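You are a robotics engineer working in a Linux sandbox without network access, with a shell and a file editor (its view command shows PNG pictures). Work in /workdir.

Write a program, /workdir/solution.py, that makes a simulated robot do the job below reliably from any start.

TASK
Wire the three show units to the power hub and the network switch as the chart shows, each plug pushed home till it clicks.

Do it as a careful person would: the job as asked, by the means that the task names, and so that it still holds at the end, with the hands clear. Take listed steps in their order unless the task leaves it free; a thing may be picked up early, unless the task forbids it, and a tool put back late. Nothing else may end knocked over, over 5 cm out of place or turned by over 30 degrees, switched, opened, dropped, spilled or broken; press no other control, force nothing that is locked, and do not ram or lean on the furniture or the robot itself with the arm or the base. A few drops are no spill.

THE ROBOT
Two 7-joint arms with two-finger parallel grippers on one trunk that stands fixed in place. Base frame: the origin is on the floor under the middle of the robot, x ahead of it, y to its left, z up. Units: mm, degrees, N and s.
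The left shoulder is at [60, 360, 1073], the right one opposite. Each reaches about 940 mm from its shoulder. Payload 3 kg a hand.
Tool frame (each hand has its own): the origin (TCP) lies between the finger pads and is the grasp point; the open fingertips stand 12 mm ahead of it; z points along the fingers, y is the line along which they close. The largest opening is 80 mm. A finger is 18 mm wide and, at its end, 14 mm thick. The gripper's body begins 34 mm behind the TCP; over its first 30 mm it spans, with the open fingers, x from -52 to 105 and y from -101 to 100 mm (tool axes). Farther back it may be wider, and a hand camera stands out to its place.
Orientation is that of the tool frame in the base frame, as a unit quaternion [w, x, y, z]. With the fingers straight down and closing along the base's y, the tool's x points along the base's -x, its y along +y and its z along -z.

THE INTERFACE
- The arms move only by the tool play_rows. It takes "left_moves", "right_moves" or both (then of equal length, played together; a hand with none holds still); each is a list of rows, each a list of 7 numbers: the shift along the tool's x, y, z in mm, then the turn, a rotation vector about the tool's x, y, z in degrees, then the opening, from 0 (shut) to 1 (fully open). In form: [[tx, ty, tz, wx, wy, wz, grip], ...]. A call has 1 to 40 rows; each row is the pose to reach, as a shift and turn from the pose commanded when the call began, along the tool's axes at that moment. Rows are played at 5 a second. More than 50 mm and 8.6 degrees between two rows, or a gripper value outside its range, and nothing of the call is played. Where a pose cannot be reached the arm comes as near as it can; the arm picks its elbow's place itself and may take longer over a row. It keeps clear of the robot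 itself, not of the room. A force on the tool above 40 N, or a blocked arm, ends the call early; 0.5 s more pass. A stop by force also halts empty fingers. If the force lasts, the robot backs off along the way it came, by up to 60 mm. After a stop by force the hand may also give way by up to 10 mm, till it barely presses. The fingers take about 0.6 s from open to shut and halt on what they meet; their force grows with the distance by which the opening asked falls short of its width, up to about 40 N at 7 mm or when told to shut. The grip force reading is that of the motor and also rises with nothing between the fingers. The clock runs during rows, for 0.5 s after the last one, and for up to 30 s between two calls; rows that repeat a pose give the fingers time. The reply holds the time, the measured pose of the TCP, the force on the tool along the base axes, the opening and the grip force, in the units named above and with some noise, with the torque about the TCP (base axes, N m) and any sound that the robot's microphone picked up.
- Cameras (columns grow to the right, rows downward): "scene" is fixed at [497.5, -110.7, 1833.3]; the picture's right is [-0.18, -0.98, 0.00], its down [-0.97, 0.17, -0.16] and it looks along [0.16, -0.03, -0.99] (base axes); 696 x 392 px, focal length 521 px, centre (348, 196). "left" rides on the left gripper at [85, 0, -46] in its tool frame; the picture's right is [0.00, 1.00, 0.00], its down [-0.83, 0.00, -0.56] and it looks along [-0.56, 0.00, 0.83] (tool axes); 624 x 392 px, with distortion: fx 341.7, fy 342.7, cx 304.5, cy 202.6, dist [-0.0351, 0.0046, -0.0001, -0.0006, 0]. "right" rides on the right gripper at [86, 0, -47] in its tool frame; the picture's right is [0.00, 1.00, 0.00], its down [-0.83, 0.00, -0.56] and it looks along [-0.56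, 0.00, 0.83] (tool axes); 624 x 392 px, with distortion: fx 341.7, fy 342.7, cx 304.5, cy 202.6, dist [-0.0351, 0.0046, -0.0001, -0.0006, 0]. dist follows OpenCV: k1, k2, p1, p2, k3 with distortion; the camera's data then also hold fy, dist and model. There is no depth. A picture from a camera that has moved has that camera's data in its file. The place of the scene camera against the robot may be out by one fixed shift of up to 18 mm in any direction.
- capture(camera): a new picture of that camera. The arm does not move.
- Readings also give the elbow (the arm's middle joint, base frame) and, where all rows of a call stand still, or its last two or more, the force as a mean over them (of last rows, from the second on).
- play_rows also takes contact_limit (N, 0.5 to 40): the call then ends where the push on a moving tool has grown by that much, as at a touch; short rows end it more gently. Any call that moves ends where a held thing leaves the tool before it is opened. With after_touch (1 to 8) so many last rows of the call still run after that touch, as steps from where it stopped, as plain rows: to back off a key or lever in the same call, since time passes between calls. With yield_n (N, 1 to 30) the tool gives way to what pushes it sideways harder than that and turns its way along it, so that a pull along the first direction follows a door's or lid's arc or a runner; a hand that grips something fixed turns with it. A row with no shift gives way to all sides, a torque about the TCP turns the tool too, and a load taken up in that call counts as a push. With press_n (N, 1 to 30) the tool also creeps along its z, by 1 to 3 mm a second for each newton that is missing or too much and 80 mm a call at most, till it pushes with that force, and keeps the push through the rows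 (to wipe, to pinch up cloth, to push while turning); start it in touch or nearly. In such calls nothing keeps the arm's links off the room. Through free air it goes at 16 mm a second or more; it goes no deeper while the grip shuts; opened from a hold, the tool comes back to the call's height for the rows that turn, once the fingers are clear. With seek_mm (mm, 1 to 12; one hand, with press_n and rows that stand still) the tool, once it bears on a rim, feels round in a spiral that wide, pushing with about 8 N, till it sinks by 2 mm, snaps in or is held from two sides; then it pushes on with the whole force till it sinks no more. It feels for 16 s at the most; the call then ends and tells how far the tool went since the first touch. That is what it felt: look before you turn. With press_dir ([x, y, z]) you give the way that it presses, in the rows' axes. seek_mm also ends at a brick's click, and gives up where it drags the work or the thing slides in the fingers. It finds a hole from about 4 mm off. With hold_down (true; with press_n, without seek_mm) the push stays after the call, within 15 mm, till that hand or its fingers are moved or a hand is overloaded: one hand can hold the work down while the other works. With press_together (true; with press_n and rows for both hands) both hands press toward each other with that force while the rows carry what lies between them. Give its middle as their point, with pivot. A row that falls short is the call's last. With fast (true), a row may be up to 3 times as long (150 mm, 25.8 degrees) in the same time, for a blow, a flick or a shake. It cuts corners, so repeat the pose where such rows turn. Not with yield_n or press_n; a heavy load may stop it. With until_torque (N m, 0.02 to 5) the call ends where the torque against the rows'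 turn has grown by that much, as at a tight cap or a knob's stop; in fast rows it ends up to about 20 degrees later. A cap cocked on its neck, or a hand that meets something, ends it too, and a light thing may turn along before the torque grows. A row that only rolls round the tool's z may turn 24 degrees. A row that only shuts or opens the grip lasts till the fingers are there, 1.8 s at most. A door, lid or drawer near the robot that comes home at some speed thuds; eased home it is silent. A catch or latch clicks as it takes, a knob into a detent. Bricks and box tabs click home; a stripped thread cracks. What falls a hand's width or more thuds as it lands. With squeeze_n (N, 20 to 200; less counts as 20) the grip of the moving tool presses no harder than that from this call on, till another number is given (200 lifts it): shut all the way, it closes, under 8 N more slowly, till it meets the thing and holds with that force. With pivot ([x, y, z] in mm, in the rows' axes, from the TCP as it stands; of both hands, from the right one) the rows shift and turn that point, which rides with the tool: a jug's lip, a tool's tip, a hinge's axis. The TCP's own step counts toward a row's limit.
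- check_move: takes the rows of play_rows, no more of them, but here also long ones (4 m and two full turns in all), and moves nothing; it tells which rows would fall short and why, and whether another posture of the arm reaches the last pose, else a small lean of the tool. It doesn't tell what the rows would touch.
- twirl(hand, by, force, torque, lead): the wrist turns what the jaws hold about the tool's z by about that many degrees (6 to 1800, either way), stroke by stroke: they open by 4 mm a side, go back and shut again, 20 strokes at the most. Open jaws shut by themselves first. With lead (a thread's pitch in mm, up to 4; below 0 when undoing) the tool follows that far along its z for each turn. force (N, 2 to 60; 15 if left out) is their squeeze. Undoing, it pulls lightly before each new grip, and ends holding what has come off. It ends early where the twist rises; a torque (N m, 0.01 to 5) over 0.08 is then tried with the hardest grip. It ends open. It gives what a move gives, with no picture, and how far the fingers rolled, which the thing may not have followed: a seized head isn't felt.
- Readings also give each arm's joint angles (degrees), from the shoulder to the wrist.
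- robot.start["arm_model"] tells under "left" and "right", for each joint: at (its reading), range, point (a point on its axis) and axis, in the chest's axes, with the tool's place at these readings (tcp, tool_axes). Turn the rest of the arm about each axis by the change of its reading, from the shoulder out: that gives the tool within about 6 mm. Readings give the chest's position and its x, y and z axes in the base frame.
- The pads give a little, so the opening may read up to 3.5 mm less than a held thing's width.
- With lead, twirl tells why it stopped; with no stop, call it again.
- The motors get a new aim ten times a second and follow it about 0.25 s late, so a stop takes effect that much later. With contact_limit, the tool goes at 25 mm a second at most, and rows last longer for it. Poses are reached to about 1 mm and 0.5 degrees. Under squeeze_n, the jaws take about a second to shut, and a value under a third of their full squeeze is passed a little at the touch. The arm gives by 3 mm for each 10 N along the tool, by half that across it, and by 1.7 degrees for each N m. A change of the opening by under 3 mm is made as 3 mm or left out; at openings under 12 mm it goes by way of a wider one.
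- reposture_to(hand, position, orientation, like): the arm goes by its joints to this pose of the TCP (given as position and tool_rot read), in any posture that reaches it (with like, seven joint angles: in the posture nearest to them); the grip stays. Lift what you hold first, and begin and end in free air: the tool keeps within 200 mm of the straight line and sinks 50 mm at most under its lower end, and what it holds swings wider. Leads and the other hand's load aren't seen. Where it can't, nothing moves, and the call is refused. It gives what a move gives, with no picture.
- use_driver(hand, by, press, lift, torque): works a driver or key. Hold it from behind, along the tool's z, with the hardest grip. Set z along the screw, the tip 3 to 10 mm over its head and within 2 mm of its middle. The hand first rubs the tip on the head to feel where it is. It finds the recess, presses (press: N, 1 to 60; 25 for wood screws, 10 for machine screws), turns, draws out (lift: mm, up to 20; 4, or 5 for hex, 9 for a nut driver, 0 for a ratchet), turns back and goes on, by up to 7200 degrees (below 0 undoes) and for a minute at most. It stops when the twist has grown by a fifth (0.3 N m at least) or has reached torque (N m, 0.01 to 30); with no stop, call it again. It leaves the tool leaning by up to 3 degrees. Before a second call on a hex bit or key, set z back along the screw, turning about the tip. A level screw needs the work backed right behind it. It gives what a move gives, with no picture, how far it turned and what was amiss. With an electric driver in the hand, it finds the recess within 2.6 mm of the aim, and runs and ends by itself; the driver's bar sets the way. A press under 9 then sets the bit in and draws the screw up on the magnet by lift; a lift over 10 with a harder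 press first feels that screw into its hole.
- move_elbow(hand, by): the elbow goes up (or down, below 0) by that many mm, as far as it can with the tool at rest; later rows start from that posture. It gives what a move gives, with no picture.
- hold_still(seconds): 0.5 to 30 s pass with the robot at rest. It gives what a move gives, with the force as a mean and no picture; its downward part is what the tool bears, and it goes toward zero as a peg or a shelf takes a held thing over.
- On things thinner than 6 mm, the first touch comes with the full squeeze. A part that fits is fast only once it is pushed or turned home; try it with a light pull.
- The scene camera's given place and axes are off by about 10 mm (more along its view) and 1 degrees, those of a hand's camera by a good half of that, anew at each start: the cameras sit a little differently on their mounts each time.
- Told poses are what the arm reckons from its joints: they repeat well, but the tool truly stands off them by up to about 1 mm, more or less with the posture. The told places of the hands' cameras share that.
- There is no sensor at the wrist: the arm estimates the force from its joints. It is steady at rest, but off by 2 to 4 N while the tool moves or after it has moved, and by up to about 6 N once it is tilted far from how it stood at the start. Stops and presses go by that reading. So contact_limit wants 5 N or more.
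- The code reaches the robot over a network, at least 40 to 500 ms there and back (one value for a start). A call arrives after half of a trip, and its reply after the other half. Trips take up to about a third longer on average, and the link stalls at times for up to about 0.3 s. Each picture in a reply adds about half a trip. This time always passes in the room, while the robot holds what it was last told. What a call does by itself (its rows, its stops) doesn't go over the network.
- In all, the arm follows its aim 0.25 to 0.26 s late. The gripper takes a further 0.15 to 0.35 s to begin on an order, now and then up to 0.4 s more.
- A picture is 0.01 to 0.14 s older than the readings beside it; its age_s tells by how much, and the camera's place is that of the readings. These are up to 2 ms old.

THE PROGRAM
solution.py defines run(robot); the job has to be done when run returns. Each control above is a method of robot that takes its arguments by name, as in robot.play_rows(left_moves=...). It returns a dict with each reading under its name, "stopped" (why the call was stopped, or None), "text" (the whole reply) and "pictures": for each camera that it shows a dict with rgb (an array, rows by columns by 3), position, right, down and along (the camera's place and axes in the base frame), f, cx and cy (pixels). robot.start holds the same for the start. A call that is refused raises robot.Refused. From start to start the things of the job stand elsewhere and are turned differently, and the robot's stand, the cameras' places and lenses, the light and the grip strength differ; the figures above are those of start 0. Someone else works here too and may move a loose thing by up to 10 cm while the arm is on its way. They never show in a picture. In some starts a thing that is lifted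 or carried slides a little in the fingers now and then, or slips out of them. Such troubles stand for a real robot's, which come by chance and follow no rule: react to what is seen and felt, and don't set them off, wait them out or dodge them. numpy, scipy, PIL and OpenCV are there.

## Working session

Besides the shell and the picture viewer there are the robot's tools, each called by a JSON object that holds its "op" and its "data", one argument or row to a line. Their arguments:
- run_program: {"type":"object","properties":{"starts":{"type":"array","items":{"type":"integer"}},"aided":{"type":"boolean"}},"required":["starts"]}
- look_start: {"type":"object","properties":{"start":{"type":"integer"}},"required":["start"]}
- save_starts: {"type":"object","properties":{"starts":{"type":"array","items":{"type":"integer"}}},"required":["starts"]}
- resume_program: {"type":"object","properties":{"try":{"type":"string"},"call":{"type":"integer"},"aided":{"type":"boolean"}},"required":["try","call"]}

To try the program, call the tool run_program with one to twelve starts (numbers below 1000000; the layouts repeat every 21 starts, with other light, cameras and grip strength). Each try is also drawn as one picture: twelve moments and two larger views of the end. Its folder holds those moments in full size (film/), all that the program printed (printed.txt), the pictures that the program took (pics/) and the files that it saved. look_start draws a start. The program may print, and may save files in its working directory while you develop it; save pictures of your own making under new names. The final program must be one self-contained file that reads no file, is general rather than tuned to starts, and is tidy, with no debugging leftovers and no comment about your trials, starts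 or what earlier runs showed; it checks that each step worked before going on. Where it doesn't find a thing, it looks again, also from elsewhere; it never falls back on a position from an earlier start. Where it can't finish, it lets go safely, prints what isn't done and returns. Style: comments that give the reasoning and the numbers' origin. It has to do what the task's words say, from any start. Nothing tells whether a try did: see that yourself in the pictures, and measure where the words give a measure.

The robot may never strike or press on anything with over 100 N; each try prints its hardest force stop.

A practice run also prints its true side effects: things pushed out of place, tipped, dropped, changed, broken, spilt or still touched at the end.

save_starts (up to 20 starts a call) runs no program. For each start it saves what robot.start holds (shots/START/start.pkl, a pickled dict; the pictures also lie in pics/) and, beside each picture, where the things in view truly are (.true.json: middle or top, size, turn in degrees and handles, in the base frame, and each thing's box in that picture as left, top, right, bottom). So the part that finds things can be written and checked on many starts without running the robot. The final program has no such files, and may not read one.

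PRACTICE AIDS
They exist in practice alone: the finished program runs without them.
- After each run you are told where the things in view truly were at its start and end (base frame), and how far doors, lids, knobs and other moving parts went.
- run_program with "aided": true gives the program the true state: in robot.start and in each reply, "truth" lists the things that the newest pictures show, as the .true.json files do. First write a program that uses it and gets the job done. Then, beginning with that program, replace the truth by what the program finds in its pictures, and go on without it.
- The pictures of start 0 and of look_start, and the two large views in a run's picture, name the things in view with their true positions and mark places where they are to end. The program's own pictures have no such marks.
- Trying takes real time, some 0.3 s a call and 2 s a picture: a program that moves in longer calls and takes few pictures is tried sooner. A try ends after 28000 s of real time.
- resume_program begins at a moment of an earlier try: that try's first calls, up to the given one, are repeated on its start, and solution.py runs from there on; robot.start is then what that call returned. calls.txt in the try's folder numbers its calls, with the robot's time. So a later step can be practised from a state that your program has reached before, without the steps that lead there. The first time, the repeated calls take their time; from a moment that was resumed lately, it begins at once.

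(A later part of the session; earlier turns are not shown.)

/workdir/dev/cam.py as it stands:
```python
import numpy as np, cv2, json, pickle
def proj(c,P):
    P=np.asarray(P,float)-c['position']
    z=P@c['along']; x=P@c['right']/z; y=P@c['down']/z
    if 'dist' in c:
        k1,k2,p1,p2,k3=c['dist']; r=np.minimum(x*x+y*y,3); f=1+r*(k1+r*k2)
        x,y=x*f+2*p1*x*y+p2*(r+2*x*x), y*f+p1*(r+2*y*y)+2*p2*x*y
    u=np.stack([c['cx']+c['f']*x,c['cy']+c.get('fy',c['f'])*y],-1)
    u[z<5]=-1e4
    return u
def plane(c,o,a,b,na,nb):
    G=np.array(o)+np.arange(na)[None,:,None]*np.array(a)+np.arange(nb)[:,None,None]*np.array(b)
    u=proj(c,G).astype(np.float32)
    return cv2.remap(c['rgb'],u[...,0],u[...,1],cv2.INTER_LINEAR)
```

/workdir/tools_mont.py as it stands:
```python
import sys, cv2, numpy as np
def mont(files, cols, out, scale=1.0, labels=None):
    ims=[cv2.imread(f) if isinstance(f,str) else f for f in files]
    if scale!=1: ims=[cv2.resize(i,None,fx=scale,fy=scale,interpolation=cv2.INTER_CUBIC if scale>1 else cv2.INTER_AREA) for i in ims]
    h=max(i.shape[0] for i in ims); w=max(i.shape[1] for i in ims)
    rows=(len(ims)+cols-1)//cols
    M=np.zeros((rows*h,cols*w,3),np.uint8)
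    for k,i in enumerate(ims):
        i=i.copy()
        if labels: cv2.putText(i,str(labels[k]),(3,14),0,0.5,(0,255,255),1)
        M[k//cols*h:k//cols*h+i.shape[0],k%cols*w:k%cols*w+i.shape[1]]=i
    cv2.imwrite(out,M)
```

{"op": "run_program", "data": {
  "starts": [0,8,16]
}}

```text
start 0: the program ran to its end; ended at 85 s after 74 calls; force stops 0; side effects: none; picture: runs/004_start0/film.png
truly, at the start (base frame, mm): red power lead middle [715.0, 140.0, 744.0]; red power plug middle [664.0, 310.0, 745.0], turned 12.0 degrees; red power plug middle [756.0, -32.0, 745.0], turned -173.0 degrees; blue network lead middle [642.0, -355.0, 744.0]; blue network plug middle [688.0, -528.0, 746.0], turned -168.0 degrees; blue network plug middle [582.0, -186.0, 747.0], turned 23.0 degrees; white power lead middle [713.0, 102.0, 744.0]; white power plug middle [652.0, -73.0, 746.0], turned 162.0 degrees; white power plug middle [764.0, 281.0, 745.0], turned -10.0 degrees; yellow network lead middle [731.0, -223.0, 744.0]; yellow network plug middle [662.0, 24.0, 746.0], turned 17.0 degrees; yellow network plug middle [767.0, -475.0, 746.0], turned -178.0 degrees; black power lead middle [626.0, -93.0, 742.0]; black power plug middle [634.0, 201.0, 745.0], turned -2.0 degrees; black power plug middle [609.0, -386.0, 745.0], turned 179.0 degrees; green network lead middle [736.0, -307.0, 743.0]
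truly, at the end (base frame, mm): red power lead middle [715.0, 140.0, 744.0]; red power plug middle [664.0, 310.0, 745.0], turned 12.0 degrees; red power plug middle [756.0, -32.0, 745.0], turned -173.0 degrees; blue network lead middle [642.0, -355.0, 744.0]; blue network plug middle [582.0, -186.0, 747.0], turned 23.0 degrees; white power lead middle [713.0, 102.0, 744.0]; white power plug middle [652.0, -73.0, 746.0], turned 162.0 degrees; white power plug middle [764.0, 281.0, 745.0], turned -10.0 degrees; yellow network lead middle [731.0, -223.0, 744.0]; yellow network plug middle [662.0, 24.0, 746.0], turned 17.0 degrees; yellow network plug middle [767.0, -475.0, 746.0], turned -178.0 degrees; black power lead middle [626.0, -93.0, 742.0]; black power plug middle [634.0, 201.0, 745.0], turned -2.0 degrees; green network lead middle [736.0, -307.0, 743.0]; green network plug middle [744.0, -100.0, 746.0], turned 1.0 degrees; green network plug middle [731.0, -515.0, 746.0], turned 179.0 degrees
0.3 0.4] 0.24 F [-0.5, -1.1, 0.9] gap 79.9
play {} real 1.5 t 41.1 stopped None []
   right at [ 699.9 -389.9  869.5] err [-0.1  0.1 -0.5] 0.32 F [-1.6, -0.8, 0.3] gap 79.9
play {} real 1.5 t 44.1 stopped None []
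   right at [ 699.7 -249.8  870.5] err [-0.3  0.2  0.5] 0.25 F [-4.3, -1.1, 0.9] gap 79.9
play {} real 1.0 t 46.4 stopped None []
   right at [ 740.9 -390.7  829.3] err [ 0.9 -0.7 -0.7] 0.26 F [-1.3, -1.4, 0.0] gap 79.9
play {} real 0.6 t 47.6 stopped None []
   right at [ 769.  -389.6  805.5] err [-1.   0.4  0.5] 0.26 F [-1.7, -0.9, -0.4] gap 79.9
play {} real 0.6 t 49.2 stopped None []
   right at [ 750.4 -320.2  830.5] err [ 0.4 -0.2  0.5] 0.58 F [-3.9, 0.8, -0.2] gap 79.9
play {} real 0.9 t 51.3 stopped None []
   right at [ 721.  -320.1  830. ] err [ 1.  -0.1  0. ] 0.43 F [-1.4, -1.7, -1.4] gap 79.9
play {} real 0.9 t 53.5 stopped None []
   right at [ 719.2 -250.5  830.2] err [-0.8 -0.5  0.2] 0.22 F [-2.3, -2.0, 1.6] gap 79.9
play {} real 0.9 t 55.3 stopped None []
   right at [ 770.2 -249.7  805.6] err [0.2 0.3 0.6] 0.21 F [-1.6, -1.8, 0.6] gap 79.9
play {} real 1.6 t 57.0 stopped None []
   right at [ 739.9 -200.4  830.3] err [-0.1 -0.4  0.3] 0.43 F [-1.1, -0.6, 1.0] gap 79.9
play {} real 1.5 t 58.6 stopped None []
   right at [ 680.3 -220.1  899.1] err [ 0.3 -0.1 -0.9] 0.51 F [-2.6, -1.6, -0.4] gap 79.9
play {} real 1.0 t 61.0 stopped None []
   right at [ 600.2 -299.4  900.2] err [0.2 0.6 0.2] 0.12 F [-1.7, -0.1, -0.2] gap 79.9
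play {} real 0.7 t 62.9 stopped None []
   right at [ 599.7 -300.5  900.2] err [-0.3 -0.5  0.2] 0.12 F [-2.3, -0.9, -0.2] gap 40.0
play {} real 0.7 t 64.7 stopped None []
   right at [ 599.7 -300.5  900.2] err [-0.3 -0.5  0.2] 0.12 F [-2.2, -0.9, -0.1] gap 12.0
play {} real 0.7 t 66.6 stopped None []
   right at [ 600.  -299.3  900.2] err [0.  0.7 0.2] 0.34 F [-1.1, -1.3, -1.1] gap 0.0
play {} real 1.0 t 68.6 stopped None []
   right at [ 519.7 -419.5  999.8] err [-0.3  0.5 -0.2] 0.28 F [-2.3, -0.3, 2.2] gap 79.9
play {} real 1.2 t 71.3 stopped None []
   left at [ 601.8  100.4 1000.1] err [1.8 0.4 0.1] 0.23 F [1.0, 0.1, 0.2] gap 19.5
play {} real 1.8 t 75.3 stopped None []
   right at [ 599.5 -200.1 1000.3] err [-0.5 -0.1  0.3] 0.21 F [0.1, -0.6, 1.8] gap 79.9
play {} real 1.5 t 78.9 stopped None []
   left at [ 599.7  100.7 1000.4] err [-0.3  0.7  0.4] 0.11 F [0.4, -0.9, -0.1] gap 19.5
play {} real 2.8 t 85.2 stopped None []
   left at [ 599.7   99.4 1000.2] err [-0.3 -0.6  0.2] 0.20 F [1.5, 0.5, -0.1] gap 19.5

start 8: the program ran to its end; ended at 82 s after 67 calls; force stops 0; side effects: none; picture: runs/004_start8/film.png
truly, at the start (base frame, mm): red power lead middle [776.0, 271.0, 743.0]; red power plug middle [821.0, 443.0, 745.0], turned -14.0 degrees; red power plug middle [735.0, 98.0, 745.0], turned 166.0 degrees; blue network lead middle [674.0, -189.0, 743.0]; blue network plug middle [655.0, -367.0, 746.0], turned 178.0 degrees; blue network plug middle [691.0, -10.0, 746.0], turned -1.0 degrees; white power lead middle [662.0, 238.0, 743.0]; white power plug middle [674.0, 53.0, 745.0], turned -176.0 degrees; white power plug middle [650.0, 423.0, 745.0], turned 4.0 degrees; yellow network lead middle [570.0, 45.0, 744.0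]; yellow network plug middle [554.0, 300.0, 746.0], turned 0.0 degrees; yellow network plug middle [553.0, -206.0, 746.0], turned 163.0 degrees; black power lead middle [620.0, 9.0, 742.0]; black power plug middle [623.0, 303.0, 745.0], turned 10.0 degrees; black power plug middle [620.0, -286.0, 745.0], turned 180.0 degrees; green network lead middle [655.0, -157.0, 745.0]
truly, at the end (base frame, mm): red power lead middle [776.0, 271.0, 743.0]; red power plug middle [821.0, 443.0, 745.0], turned -14.0 degrees; red power plug middle [735.0, 98.0, 745.0], turned 166.0 degrees; blue network lead middle [674.0, -189.0, 743.0]; blue network plug middle [655.0, -367.0, 746.0], turned 178.0 degrees; blue network plug middle [691.0, -10.0, 746.0], turned -1.0 degrees; white power lead middle [662.0, 238.0, 743.0]; white power plug middle [674.0, 53.0, 745.0], turned -176.0 degrees; white power plug middle [650.0, 423.0, 745.0], turned 4.0 degrees; yellow network lead middle [570.0, 45.0, 744.0]; yellow network plug middle [554.0, 300.0, 746.0], turned 0.0 degrees; yellow network plug middle [553.0, -206.0, 746.0], turned 163.0 degrees; black power lead middle [620.0, 9.0, 742.0]; black power plug middle [623.0, 303.0, 745.0], turned 10.0 degrees; black power plug middle [620.0, -286.0, 745.0], turned 180.0 degrees; green network lead middle [655.0, -157.0, 745.0]
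00.2 900.2] err [-0.1  0.2  0.2] 0.17 F [-0.2, -0.6, -1.1] gap 12.1
play {} real 0.8 t 39.6 stopped None []
   left at [600.3 299.8 899.5] err [ 0.3 -0.2 -0.5] 0.55 F [0.0, -0.1, -0.5] gap 0.0
play {} real 0.9 t 42.0 stopped None []
   left at [ 519.2  419.9 1000.3] err [-0.8 -0.1  0.3] 0.50 F [0.5, 1.4, -1.6] gap 79.6
play {} real 1.2 t 44.3 stopped None []
   right at [ 620.5 -207.7 1000.2] err [0.5 0.3 0.2] 0.15 F [0.4, 0.7, -0.9] gap 79.9
play {} real 0.8 t 46.4 stopped None []
   right at [ 679.5 -228.4  900.1] err [-0.5 -0.4  0.1] 0.29 F [1.7, 1.4, -0.4] gap 79.9
play {} real 0.9 t 48.8 stopped None []
   right at [ 700.4 -298.2  870.3] err [ 0.4 -0.2  0.3] 0.39 F [0.1, 1.9, -0.4] gap 79.9
play {} real 1.5 t 52.2 stopped None []
   right at [ 699.5 -157.7  869.4] err [-0.5  0.3 -0.6] 0.51 F [0.4, 1.0, 0.3] gap 79.9
play {} real 1.3 t 54.8 stopped None []
   right at [ 739.4 -298.6  830.4] err [-0.6 -0.6  0.4] 0.26 F [-0.3, 1.9, 0.4] gap 79.9
play {} real 0.6 t 56.4 stopped None []
   right at [ 769.8 -297.6  804.4] err [-0.2  0.4 -0.6] 0.31 F [1.1, 0.7, -0.8] gap 79.9
play {} real 0.9 t 58.5 stopped None []
   right at [ 750.6 -228.3  830.4] err [ 0.6 -0.3  0.4] 0.28 F [0.0, 0.3, -1.1] gap 79.9
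play {} real 0.8 t 60.9 stopped None []
   right at [ 719.8 -228.2  829.8] err [-0.2 -0.2 -0.2] 0.22 F [0.4, 0.6, 0.8] gap 79.9
play {} real 1.1 t 63.5 stopped None []
   right at [ 720.4 -158.1  830.3] err [ 0.4 -0.1  0.3] 0.37 F [0.9, -1.2, -1.3] gap 79.9
play {} real 0.8 t 65.7 stopped None []
   right at [ 770.1 -157.7  804.2] err [ 0.1  0.3 -0.8] 0.26 F [0.6, 1.2, -0.1] gap 79.9
play {} real 0.8 t 67.7 stopped None []
   right at [ 739.8 -108.1  831.2] err [-0.2 -0.1  1.2] 0.36 F [1.7, 0.3, -0.4] gap 79.9
play {} real 0.8 t 69.7 stopped None []
   right at [ 679.7 -128.2  899.2] err [-0.3 -0.2 -0.8] 0.39 F [1.1, 0.9, 0.1] gap 79.9
play {} real 1.3 t 72.7 stopped None []
   right at [ 601. -300.  900.] err [1. 0. 0.] 0.47 F [-0.4, 2.0, 0.7] gap 79.9
play {} real 0.9 t 74.9 stopped None []
   right at [ 599.3 -300.3  900.4] err [-0.7 -0.3  0.4] 0.29 F [1.4, 0.7, -0.5] gap 40.0
play {} real 0.8 t 77.2 stopped None []
   right at [ 600.4 -300.1  900.3] err [ 0.4 -0.1  0.3] 0.24 F [-0.3, 1.2, -0.6] gap 12.1
play {} real 0.8 t 79.4 stopped None []
   right at [ 600.  -299.9  899.7] err [ 0.   0.1 -0.3] 0.17 F [0.1, 0.9, -0.1] gap 0.0
play {} real 0.9 t 81.8 stopped None []
   right at [ 519.  -419.1 1000.2] err [-1.   0.9  0.2] 0.28 F [-0.5, 2.6, 0.2] gap 79.9

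start 16: the program ran to its end; ended at 103 s after 67 calls; force stops 0; side effects: none; picture: runs/004_start16/film.png
truly, at the start (base frame, mm): red power lead middle [761.0, 303.0, 743.0]; red power plug middle [792.0, 478.0, 745.0], turned -10.0 degrees; red power plug middle [730.0, 128.0, 745.0], turned 170.0 degrees; blue network lead middle [665.0, -152.0, 743.0]; blue network plug middle [625.0, -327.0, 746.0], turned 168.0 degrees; blue network plug middle [695.0, 25.0, 746.0], turned -6.0 degrees; white power lead middle [631.0, 169.0, 743.0]; white power plug middle [602.0, -14.0, 745.0], turned 171.0 degrees; white power plug middle [660.0, 352.0, 745.0], turned -9.0 degrees; yellow network lead middle [656.0, -7.0, 744.0]; yellow network plug middle [664.0, 249.0, 746.0], turned -7.0 degrees; yellow network plug middle [673.0, -264.0, 747.0], turned -173.0 degrees; black power lead middle [597.0, 114.0, 742.0]; black power plug middle [577.0, 409.0, 745.0], turned 4.0 degrees; black power plug middle [619.0, -181.0, 745.0], turned -176.0 degrees; green network lead middle [757.0, -200.0, 743.0]
truly, at the end (base frame, mm): red power lead middle [761.0, 303.0, 743.0]; red power plug middle [792.0, 478.0, 745.0], turned -10.0 degrees; red power plug middle [730.0, 128.0, 745.0], turned 170.0 degrees; blue network lead middle [665.0, -152.0, 743.0]; blue network plug middle [625.0, -327.0, 746.0], turned 168.0 degrees; blue network plug middle [695.0, 25.0, 746.0], turned -6.0 degrees; white power lead middle [631.0, 169.0, 743.0]; white power plug middle [660.0, 352.0, 745.0], turned -9.0 degrees; yellow network lead middle [656.0, -7.0, 744.0]; yellow network plug middle [664.0, 249.0, 746.0], turned -7.0 degrees; yellow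 network plug middle [673.0, -264.0, 747.0], turned -173.0 degrees; black power lead middle [597.0, 114.0, 742.0]; black power plug middle [577.0, 409.0, 745.0], turned 4.0 degrees; black power plug middle [619.0, -181.0, 745.0], turned -176.0 degrees; green network lead middle [757.0, -200.0, 743.0]; green network plug middle [739.0, 7.0, 746.0], turned 5.0 degrees
err [ 0.7  0.2 -0.3] 0.27 F [-0.7, -1.0, -1.8] gap 11.9
play {} real 0.8 t 48.9 stopped None []
   left at [599.7 299.7 899.8] err [-0.3 -0.3 -0.2] 0.33 F [-0.4, 0.4, -0.4] gap 0.0
play {} real 1.4 t 52.0 stopped None []
   left at [ 519.8  420.9 1000.9] err [-0.2  0.9  0.9] 0.20 F [-1.3, 1.3, -1.8] gap 79.8
play {} real 1.5 t 54.9 stopped None []
   right at [ 620.2 -155.1  999.9] err [ 0.2 -0.1 -0.1] 0.13 F [-2.0, 1.0, -0.5] gap 80.0
play {} real 1.0 t 57.6 stopped None []
   right at [ 680.3 -175.3  900. ] err [ 0.3 -0.3  0. ] 0.13 F [-1.5, -0.9, -0.6] gap 80.0
play {} real 1.1 t 60.6 stopped None []
   right at [ 700.  -244.7  870.7] err [0.  0.3 0.7] 0.49 F [-1.6, 0.1, 0.3] gap 80.0
play {} real 2.8 t 64.7 stopped None []
   right at [ 700.1 -105.4  869. ] err [ 0.1 -0.4 -1. ] 0.43 F [-0.7, 0.5, -0.6] gap 80.0
play {} real 1.3 t 68.0 stopped None []
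   right at [ 740.7 -244.6  829.7] err [ 0.7  0.4 -0.3] 0.26 F [-1.1, 0.3, -0.2] gap 80.0
play {} real 0.9 t 70.3 stopped None []
   right at [ 769.5 -244.8  805.1] err [-0.5  0.2  0.1] 0.42 F [-1.3, 1.2, 0.6] gap 80.0
play {} real 0.9 t 72.9 stopped None []
   right at [ 750.1 -174.7  829.9] err [ 0.1  0.3 -0.1] 0.49 F [-0.2, -0.1, 0.1] gap 80.0
play {} real 2.2 t 75.9 stopped None []
   right at [ 721.  -175.7  830.1] err [ 1.  -0.7  0.1] 0.42 F [-0.4, -0.3, -1.3] gap 80.0
play {} real 1.1 t 79.2 stopped None []
   right at [ 719.5 -104.8  830.1] err [-0.5  0.2  0.1] 0.36 F [-2.4, 0.5, -0.7] gap 80.0
play {} real 1.3 t 82.1 stopped None []
   right at [ 770.1 -105.5  805.1] err [ 0.1 -0.5  0.1] 0.48 F [-0.8, 1.0, 0.8] gap 80.0
play {} real 0.9 t 84.7 stopped None []
   right at [740.3 -54.1 830.6] err [0.3 0.9 0.6] 0.27 F [-1.2, 1.0, -0.4] gap 80.0
play {} real 0.9 t 87.3 stopped None []
   right at [679.4 -75.4 899.2] err [-0.6 -0.4 -0.8] 0.29 F [-0.9, 0.8, -0.8] gap 80.0
play {} real 1.5 t 91.1 stopped None []
   right at [ 600.  -300.   900.9] err [0.  0.  0.9] 0.40 F [-0.1, -0.4, 0.5] gap 80.0
play {} real 0.9 t 94.0 stopped None []
   right at [ 599.7 -300.2  900.1] err [-0.3 -0.2  0.1] 0.44 F [-1.2, 0.3, 0.8] gap 40.0
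play {} real 0.9 t 96.8 stopped None []
   right at [ 600.2 -299.7  899.8] err [ 0.2  0.3 -0.2] 0.47 F [-0.6, -0.8, 0.0] gap 11.9
play {} real 0.9 t 99.6 stopped None []
   right at [ 600.2 -299.7  899.7] err [ 0.2  0.3 -0.3] 0.35 F [-0.1, 0.1, 0.3] gap 0.0
play {} real 1.4 t 102.5 stopped None []
   right at [ 519.4 -420.3 1000.2] err [-0.6 -0.3  0.2] 0.23 F [0.0, 1.6, 0.0] gap 79.5
```

```bash
cd /workdir; python3 -c "
import sys; sys.path.insert(0,'dev')
from cam import *
from tools_mont import *
log=pickle.load(open('runs/004_start0/log.pkl','rb'))
g=lambda im:(255*(im/255.)**0.7).astype(np.uint8)
ims=[g(p['rgb'])[::-1,::-1,::-1] for p in log if p['tag']=='hand']
f=[g(p['rgb'])[::-1,::-1,::-1] for p in log if p['tag']=='finger']
ims.append(np.vstack([i[:98] for i in f[:4]]))
mont(ims,2,'v/a.png',1.5)
"
```

```text
(no output)
```

View /workdir/v/a.png

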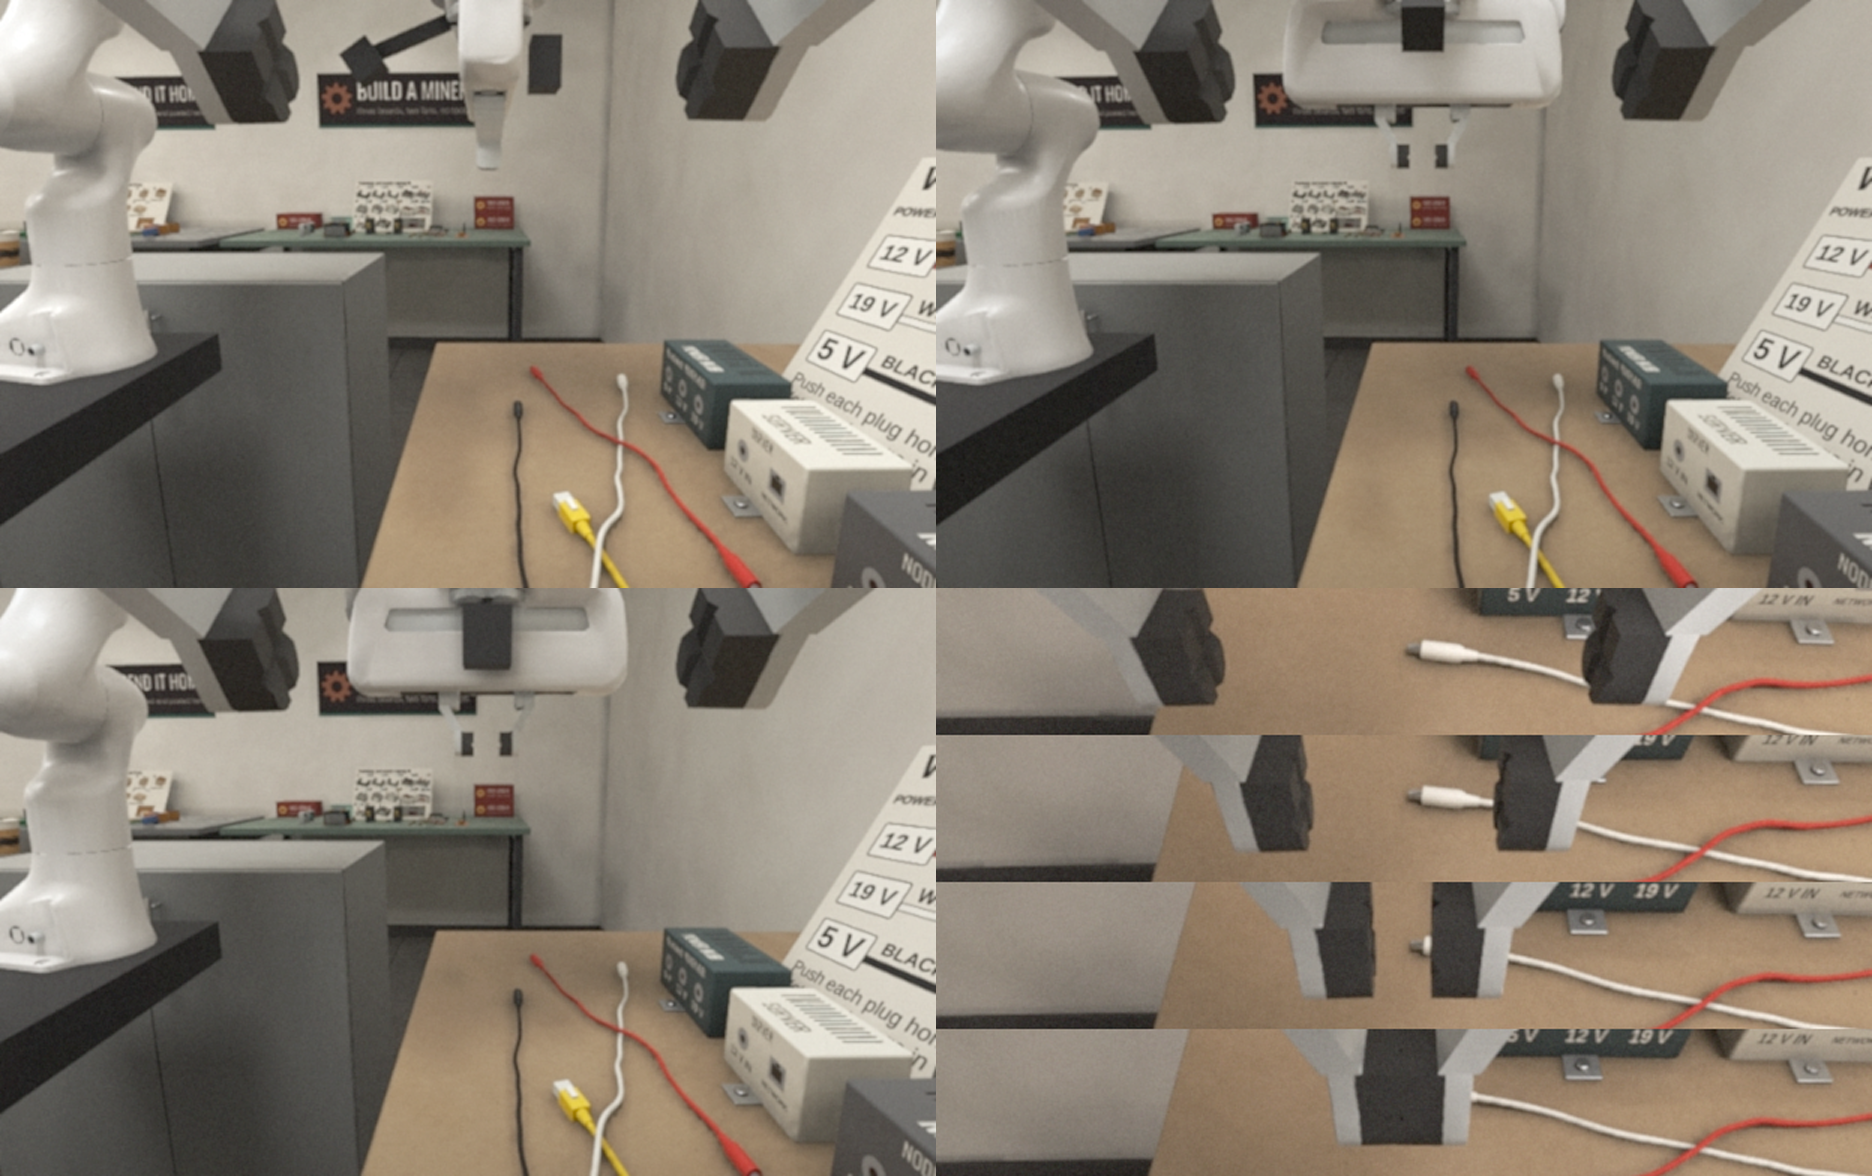

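```bash
cd /workdir; cat > dev/ba0.py <<'E'
import sys; sys.path.insert(0,'dev')
from cam import *
from scipy.spatial.transform import Rotation as Rot
from scipy.optimize import least_squares
def corr(c,d):
    A=np.array([c['right'],c['down'],c['along']]).T
    u,_,v=np.linalg.svd(A); A=u@v
    A2=A@Rot.from_rotvec(d[3:6],degrees=True).as_matrix()
    o=dict(c); o.update(position=c['position']+A@d[:3],right=A2[:,0],down=A2[:,1],along=A2[:,2])
    if len(d)>6: o['f']=c['f']*(1+d[6]/100); o['fy']=c['fy']*(1+d[6]/100); o['cx']=c['cx']+d[7]; o['cy']=c['cy']+d[8]
    return o
RES=0.25
def tmpl(kind,light,s=1):
    n=int(11.5/RES); g=(np.arange(-n,n+1))*RES/s; Y,Z=np.meshgrid(g,-g)
    sm=lambda d:np.clip(0.5-d/0.8,0,1)
    if kind=='p': bez=sm(np.hypot(Y,Z)-8.25); hole=sm(np.hypot(Y,Z)-2.9)
    else: bez=sm(np.maximum(abs(Y)-9.7,abs(Z)-8.2)); hole=np.maximum(sm(np.maximum(abs(Y)-6.1,abs(Z)-4.2)),sm(np.maximum(abs(Y)-2.2,abs(Z-6.1)-0.8)))
    face=1.8 if light else 0.3
    return (face*(1-bez)+bez*(1-hole)+0.25*hole).astype(np.float32)
def det(c,P,kind,light,rng):
    n=int((11.5+rng)/RES)
    u=proj(c,P+np.array([[0,12,12],[0,-12,12],[0,12,-12],[0,-12,-12]]))
    if u.min()<0 or u[:,0].max()>623 or u[:,1].max()>391: return None
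    v=P-c['position']
    if v[0]/np.linalg.norm(v)<0.5: return None
    im=plane(c,P+[0,n*RES,n*RES],[0,-RES,0],[0,0,-RES],2*n+1,2*n+1).astype(np.float32)[...,:2].mean(2)
    best=None
    for s in (0.94,1,1.06):
        m=cv2.matchTemplate(im,tmpl(kind,light,s),cv2.TM_CCOEFF_NORMED)
        _,mx,_,(i,j)=cv2.minMaxLoc(m)
        if 0<i<m.shape[1]-1 and 0<j<m.shape[0]-1 and (best is None or mx>best[0]):
            di=0.5*(m[j,i-1]-m[j,i+1])/(m[j,i-1]+m[j,i+1]-2*mx); dj=0.5*(m[j-1,i]-m[j+1,i])/(m[j-1,i]+m[j+1,i]-2*mx)
            k=(m.shape[0]-1)/2
            best=(mx,P+[0,-(i+di-k)*RES,-(j+dj-k)*RES],s)
    if best and best[0]>0.75: return proj(c,best[1][None])[0],best[0],best[2]
kinds='ppppnpnpnnnn'; light=[0,0,0,1,1,0,0,0,0,0,0,0]
off=np.array([38,0,-38,-148+23,-148-23,-290+23,-290-23,-432+23,-432-23,-582+38,-582,-582-38.])
if __name__=='__main__':
  for st,hub in [(0,190),(8,282),(16,335)]:
    log=[p for p in pickle.load(open(f'runs/004_start{st}/log.pkl','rb')) if p['tag']=='cal']
    for h in ('left','right'):
      for ND in (6,9):
        pics=[p for p in log if p['cam']==h]
        S=np.array([[803,hub+o,770.] for o in off]); S0=S.copy(); d=np.zeros(ND)
        for rng in (12,4,3):
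            obs=[]
            for k,p in enumerate(pics):
                c=corr(p,d)
                for j in range(12):
                    r=det(c,S[j],kinds[j],light[j],rng)
                    if r: obs.append((k,j,*r))
            K=np.array([o[0] for o in obs]); J=np.array([o[1] for o in obs]); U=np.array([o[2] for o in obs])
            def res(x):
                d=x[:ND]; S=x[ND:].reshape(-1,3); e=np.zeros_like(U)
                for k in set(K):
                    c=corr(pics[k],d); m=K==k; e[m]=(proj(c,S[J[m]])-U[m])*((S[J[m]]-c['position'])@c['along'])[:,None]/342
                return np.r_[e.ravel()/0.3,d/np.array([5,5,5,1,1,1,1,3,3])[:ND],((S-S0)/30).ravel()]
            x=least_squares(res,np.r_[d,S.ravel()],loss='soft_l1').x; d=x[:ND]; S=x[ND:].reshape(-1,3)
        e=res(x)[:2*len(U)]*0.3
        print(st,h,'n',len(U),'rms %.2f'%np.sqrt((e**2).mean()),'med %.2f'%np.median(abs(e)),'d',d.round(2),'score %.2f'%np.median([o[3] for o in obs]))
        ok=[j for j in range(12) if (J==j).sum()>=3]
        print('   x',S[ok,0].round(1),'\n   y',S[ok,1].round(1),np.diff(S[ok,1]).round(1),'\n   z',S[ok,2].round(1))
        pickle.dump((d,S),open(f'v/cal{st}{h}{ND}.pkl','wb'))
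E
python3 dev/ba0.py
```

```text
0 left n 57 rms 0.10 med 0.05 d [ -2.68  -2.93 -15.22  -0.09   0.12   0.11] score 0.96
   x [800.  800.  800.  800.  800.  800.  800.1] 
   y [ 229.2  189.2  149.2   63.2   15.3  -76.7 -124.8] [-40.  -40.  -86.  -47.9 -92.  -48.1] 
   z [772.7 772.6 772.6 772.4 772.4 772.6 772.4]
0 left n 57 rms 0.10 med 0.05 d [-2.730e+00 -2.880e+00 -1.538e+01  8.000e-02  1.000e-01  1.100e-01
  1.000e-02 -1.700e-01 -9.700e-01] score 0.96
   x [800.  800.1 800.1 800.  800.  800.  800.1] 
   y [ 229.1  189.2  149.1   63.2   15.2  -76.8 -124.9] [-40.  -40.  -86.  -47.9 -92.  -48.1] 
   z [772.7 772.7 772.7 772.5 772.5 772.7 772.5]
0 right n 62 rms 0.12 med 0.07 d [ 0.12 -0.25 -7.24 -0.24  0.79  0.06] score 0.95
   x [800.2 800.7 800.5 800.8 800.9 800.9 800.9 801. ] 
   y [  15.4  -76.  -124.1 -216.  -264.  -350.2 -390.2 -430.3] [-91.4 -48.1 -91.8 -48.1 -86.1 -40.  -40. ] 
   z [774.3 774.  774.1 773.9 773.8 773.8 773.9 773.8]
0 right n 62 rms 0.11 med 0.07 d [-0.01 -0.16 -7.18 -0.04  0.66  0.08 -0.11 -0.88 -1.17] score 0.95
   x [800.6 801.  800.8 801.  801.  800.8 800.8 800.9] 
   y [  15.5  -75.9 -124.1 -216.  -264.1 -350.3 -390.3 -430.4] [-91.4 -48.1 -91.9 -48.1 -86.1 -40.  -40.1] 
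   z [774.2 774.  774.1 773.9 773.9 774.  774.  774. ]
8 left n 57 rms 0.14 med 0.05 d [-2.13  0.36  1.72 -0.42  0.13 -0.77] score 0.96
   x [798.9 799.  799.1 799.1 798.6 799.5 799.3] 
   y [328.9 288.9 248.9 163.  115.   22.8 -25. ] [-40.  -40.  -85.9 -48.  -92.2 -47.8] 
   z [772.6 772.7 772.6 772.5 772.8 772.4 772.5]
8 left n 57 rms 0.14 med 0.05 d [-2.13  0.33  2.14 -0.51  0.13 -0.78 -0.17 -0.02  0.59] score 0.96
   x [798.8 798.9 799.1 799.1 798.6 799.6 799.4] 
   y [328.9 288.9 248.9 163.  115.   22.8 -25.1] [-40.  -40.  -85.9 -48.  -92.3 -47.9] 
   z [772.6 772.6 772.5 772.4 772.7 772.4 772.4]
8 right n 48 rms 0.13 med 0.07 d [-0.67  0.64  7.13 -0.21 -0.22 -0.1 ] score 0.96
   x [799.2 799.1 799.2 799.2 799.2] 
   y [-117.5 -165.5 -251.5 -291.5 -331.5] [-48. -86. -40. -40.] 
   z [773.9 774.  774.  774.  774. ]
8 right n 48 rms 0.11 med 0.06 d [-0.75  0.6   7.17 -0.03 -0.41 -0.06 -0.06 -1.22 -1.1 ] score 0.96
   x [799.4 799.2 799.1 799.  799. ] 
   y [-117.5 -165.6 -251.6 -291.6 -331.6] [-48.1 -86.  -40.  -40. ] 
   z [773.8 773.9 774.  774.1 774.1]
16 left n 56 rms 0.15 med 0.10 d [1.45 2.23 9.46 0.17 0.65 0.27] score 0.97
   x [799.6 799.6 799.7 799.8 799.6 799.8 799.6] 
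   y [380.3 340.2 300.2 214.3 166.2  74.2  26.3] [-40.  -40.  -85.9 -48.  -92.1 -47.9] 
   z [773.3 773.3 773.2 773.  773.1 773.  773.1]
16 left n 56 rms 0.13 med 0.08 d [ 1.27  2.27  9.22  0.25  0.45  0.3   0.09 -1.42 -0.47] score 0.97
   x [799.9 799.8 799.7 799.7 799.5 799.5 799.3] 
   y [380.1 340.1 300.1 214.1 166.1  74.1  26.1] [-40.  -40.  -85.9 -48.  -92.  -48. ] 
   z [773.2 773.2 773.3 773.1 773.2 773.2 773.2]
16 right n 60 rms 0.12 med 0.06 d [ 2.79 -3.86 -8.7  -0.42 -0.22  0.01] score 0.96
   x [799.3 798.9 799.2 799.3 799.3 799.3 799.4] 
   y [  74.3   26.1  -65.8 -113.7 -199.8 -239.8 -279.8] [-48.2 -91.9 -48.  -86.  -40.  -40. ] 
   z [773.7 773.9 773.9 773.8 773.8 773.7 773.7]
16 right n 60 rms 0.11 med 0.06 d [ 2.74 -3.81 -8.53 -0.3  -0.27  0.02 -0.14 -0.37 -0.75] score 0.96
   x [799.4 799.  799.3 799.3 799.3 799.3 799.3] 
   y [  74.4   26.2  -65.8 -113.8 -199.8 -239.8 -279.8] [-48.2 -92.  -48.  -86.  -40.  -40. ] 
   z [773.8 773.9 773.9 773.8 773.8 773.8 773.8]
```

```bash
cd /workdir; cat > dev/t1.py <<'E'
import sys; sys.path.insert(0,'dev'); sys.path.insert(0,'.')
from ba0 import *
from tools_mont import *
log=[p for p in pickle.load(open('runs/004_start0/log.pkl','rb')) if p['tag']=='cal']
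log+=[dict(list(l['pictures'].values())[0],cam=list(l['pictures'])[0]) for l in pickle.load(open('runs/003_start0/log.pkl','rb')) if 'scene' not in l['pictures']]
ims=[]
for (c,yaw) in [((756,-32,745),-173),((764,281,745),-10),((744,-100,746.5),1),((767,-475,746.5),-178)]:
    c=np.array(c,float); a=np.radians(yaw+90); ax=np.array([np.cos(a),np.sin(a),0]); 
    cand=[]
    for p in log:
        q=corr(p,pickle.load(open(f"v/cal0{p['cam']}6.pkl",'rb'))[0]); u=proj(q,np.array([c+ax*25,c-ax*25]))
        if u.min()>0 and u[:,0].max()<623 and u[:,1].max()<330: 
            v=c-q['position']; cand.append((np.linalg.norm(v)*(1+3*abs(v@ax)/np.linalg.norm(v)),q))
    cand.sort(key=lambda t:t[0])
    for _,q in cand[:2]:
        v=c-q['position']; v/=np.linalg.norm(v); s=np.cross(v,ax); s/=np.linalg.norm(s)
        im=plane(q,c-ax*35-s*12,ax*0.1,s*0.1,700,240).copy(); im=(255*(im/255.)**0.7).astype(np.uint8)
        for j in range(0,700,50): im[:10,j]=(255,0,0); im[-10:,j]=(255,0,0)
        im[:25,350]=(0,0,255)
        print(c,v.round(2),ax.round(2))
        ims.append(im[...,::-1])
mont(ims,2,'v/a.png')
E
python3 dev/t1.py
```

```text
[756. -32. 745.] [ 0.57  0.43 -0.7 ] [ 0.12 -0.99  0.  ]
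[756. -32. 745.] [ 0.65 -0.09 -0.76] [ 0.12 -0.99  0.  ]
[764. 281. 745.] [ 0.71  0.18 -0.69] [0.17 0.98 0.  ]
[764. 281. 745.] [ 0.56  0.58 -0.59] [0.17 0.98 0.  ]
[ 744.  -100.   746.5] [ 0.57 -0.09 -0.82] [-0.02  1.    0.  ]
[ 744.  -100.   746.5] [ 0.51  0.69 -0.52] [-0.02  1.    0.  ]
[ 767.  -475.   746.5] [ 0.7  -0.16 -0.69] [ 0.03 -1.    0.  ]
[ 767.  -475.   746.5] [ 0.62 -0.55 -0.56] [ 0.03 -1.    0.  ]
```

View /workdir/v/a.png

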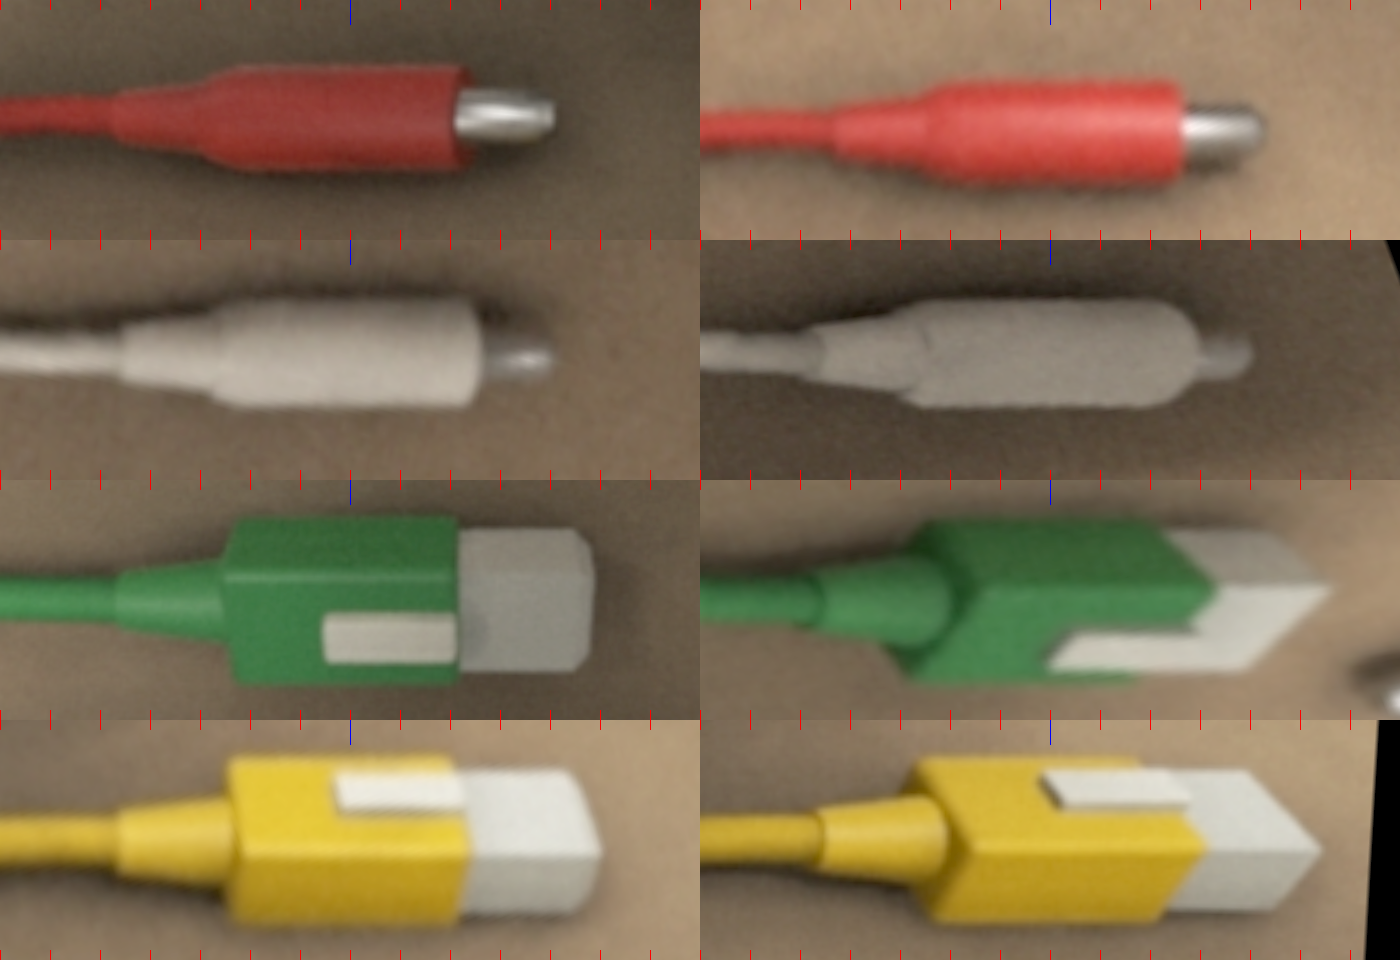

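```bash
cd /workdir; cat > dev/base.py <<'E'
import numpy as np, cv2, pickle, time
from scipy.spatial.transform import Rotation as Rot
def qmat(q): return Rot.from_quat([q[1],q[2],q[3],q[0]]).as_matrix()
def Rz(a): return Rot.from_euler('z',a,degrees=True).as_matrix()
def Ry(a): return Rot.from_euler('y',a,degrees=True).as_matrix()
def Rx(a): return Rot.from_euler('x',a,degrees=True).as_matrix()
DOWN=np.diag([-1.,1,-1])
def tool(yaw=0,pitch=0,roll=0): return Rz(yaw)@Rx(roll)@Ry(-pitch)@DOWN
LOG=open('log.txt','w')
def say(*a): print(*a,file=LOG,flush=True)
class B:
    def __init__(s,robot):
        s.r=robot; s.last=robot.start; s.grip={'left':1.,'right':1.}; s.log=[]; s.n=0
    def pose(s,h): return np.array(s.last[h+'_position']),qmat(s.last[h+'_tool_rot'])
    def rows(s,h,p,R,grip=None,step=40,ang=7):
        p0,R0=s.pose(h); d=R0.T@(np.array(p)-p0); w=Rot.from_matrix(R0.T@R).as_rotvec(degrees=True)
        n=int(max(1,np.ceil(np.linalg.norm(d)/step),np.ceil(np.linalg.norm(w)/ang)))
        if grip is not None: s.grip[h]=grip/80
        return [[*map(float,d*k/n),*map(float,w*k/n),s.grip[h]] for k in range(1,n+1)]
    def play(s,h,rows,**k):
        s.last=r=s.r.play_rows(**{h+'_moves':rows},**k); s.n+=1
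        ex=[l for l in r['text'].split('\n') if not l.startswith(('left_','right_','chest','t:')) and 'joints allow' not in l]
        say(s.n,h,k,'t',r['t'],'at',r[h+'_position'],'F',r[h+'_wrist_force'],'gap',r[h+'_finger_gap'],r[h+'_grasp_force'],ex)
        return r
    def go(s,h,p,R,grip=None,step=40,ang=7,n=0,**k):
        rows=s.rows(h,p,R,grip,step,ang); rows+=[rows[-1]]*n
        r=s.play(h,rows,**k); q,Q=s.pose(h)
        if np.linalg.norm(q-p)>1.5: say('     err',np.round(q-p,1),'%.2f'%np.degrees(Rot.from_matrix(Q.T@R).magnitude()))
        return r
    def jaw(s,h,g,n=3,**k):
        s.grip[h]=g/80; return s.play(h,[[0,0,0,0,0,0,g/80]]*n,**k)
    def snap(b,c,tag=''):
        r=b.r.capture(camera=c); p=dict(r['pictures'][c]); p['tag']=tag; p['cam']=c; p['read']={k:v for k,v in b.last.items() if k not in('pictures','text')}
        p['truth']=r.get('truth'); b.log.append(p); b.n+=1; say(b.n,'snap',c,tag); return p
    def plugs(b,col):
        t=b.r.capture(camera='scene')['truth']; b.n+=1
        o=[x for x in t if x['name'].startswith(col) and 'plug' in x['name']]; say(b.n,'truth',[(x['centre'],x['yaw'],x['tilt']) for x in o]); return o
    def save(s): pickle.dump(s.log,open('log.pkl','wb'))
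E
cat dev/base.py > solution.py; cat >> solution.py <<'E'
def pick(b,h,c,head,tab,pitch=15,roll=0,gap=24,lift=70):
    c=np.array(c,float); R=tool(head,pitch,roll); p=c+Rz(head)@[-4,0,0]; p[2]=tab+14.8
    b.go(h,p+[0,0,90],R,gap); b.snap(h,'above'); b.go(h,p+[0,0,10],R); b.go(h,p,R,step=4,n=2); b.snap(h,'down')
    b.jaw(h,0); b.snap(h,'shut'); b.go(h,p+[0,0,lift],R,step=20); b.snap(h,'lifted')
    return p[2]-c[2]
def insert(b,h,s,oz,tip,pitch=15):
    s=np.array(s,float); R=tool(0,pitch); p=s+[-tip-4,0,oz]
    b.go(h,p+[-20,0,60],R); b.snap(h,'over'); b.go(h,p+[-6,0,0],R,step=15,n=2); b.snap(h,'front'); b.plugs('')
    for k in range(-4,20,2):
        r=b.go(h,p+[k,0,0],R,n=2)
        if r[h+'_wrist_force'][0]<-25: break
    b.snap(h,'in'); b.plugs('')
    b.jaw(h,22); b.snap(h,'open'); b.go(h,p+[-10,0,90],R,step=20); b.snap(h,'left it')
def run(robot):
    b=B(robot)
    b.go('right',[520,-420,1000],tool(0,0))
    b.go('left',[580,330,760],tool(0,0),20); b.go('left',[580,330,745],tool(0,0),step=2,contact_limit=6); b.go('left',[580,330,850],tool(0,0))
    oz=pick(b,'left',[664,310,745],102,739.6); insert(b,'left',[800,189.2,772.6],oz,21.5)
    b.go('left',[520,420,1000],tool(0,0)); b.snap('scene')
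    oz=pick(b,'right',[688,-528,746.5],-78,740.9); insert(b,'right',[800.9,-430.3,773.9],oz,23.5)
    b.go('right',[520,-420,1000],tool(0,0)); b.snap('scene'); b.plugs('')
    b.save()
E
```

```text
(no output)
```

{"op": "run_program", "data": {
  "starts": [0],
  "aided": true
}}

```text
start 0: the program ran to its end; ended at 74 s after 70 calls; force stops 0; side effects: none; picture: runs/005_start0/film.png
truly, at the start (base frame, mm): red power lead middle [715.0, 140.0, 744.0]; red power plug middle [664.0, 310.0, 745.0], turned 12.0 degrees; red power plug middle [756.0, -32.0, 745.0], turned -173.0 degrees; blue network lead middle [642.0, -355.0, 744.0]; blue network plug middle [688.0, -528.0, 746.0], turned -168.0 degrees; blue network plug middle [582.0, -186.0, 747.0], turned 23.0 degrees; white power lead middle [713.0, 102.0, 744.0]; white power plug middle [652.0, -73.0, 746.0], turned 162.0 degrees; white power plug middle [764.0, 281.0, 745.0], turned -10.0 degrees; yellow network lead middle [731.0, -223.0, 744.0]; yellow network plug middle [662.0, 24.0, 746.0], turned 17.0 degrees; yellow network plug middle [767.0, -475.0, 746.0], turned -178.0 degrees; black power lead middle [626.0, -93.0, 742.0]; black power plug middle [634.0, 201.0, 745.0], turned -2.0 degrees; black power plug middle [609.0, -386.0, 745.0], turned 179.0 degrees; green network lead middle [736.0, -307.0, 743.0]
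truly, at the end (base frame, mm): red power lead middle [703.0, 102.0, 751.0]; red power plug middle [788.0, 190.0, 773.0], turned -90.0 degrees; red power plug middle [763.0, -41.0, 745.0], turned -140.0 degrees; blue network lead middle [652.0, -342.0, 754.0]; blue network plug middle [790.0, -430.0, 775.0], turned -90.0 degrees; blue network plug middle [581.0, -185.0, 746.0], turned 12.0 degrees; white power lead middle [713.0, 102.0, 744.0]; white power plug middle [654.0, -74.0, 746.0], turned 164.0 degrees; white power plug middle [766.0, 280.0, 745.0], turned -10.0 degrees; yellow network lead middle [731.0, -223.0, 744.0]; yellow network plug middle [662.0, 24.0, 746.0], turned 17.0 degrees; yellow network plug middle [767.0, -475.0, 746.0], turned -178.0 degrees; black power lead middle [626.0, -93.0, 742.0]; black power plug middle [634.0, 201.0, 745.0], turned -2.0 degrees; black power plug middle [608.0, -387.0, 745.0], turned 175.0 degrees; green network lead middle [736.0, -307.0, 743.0]
```

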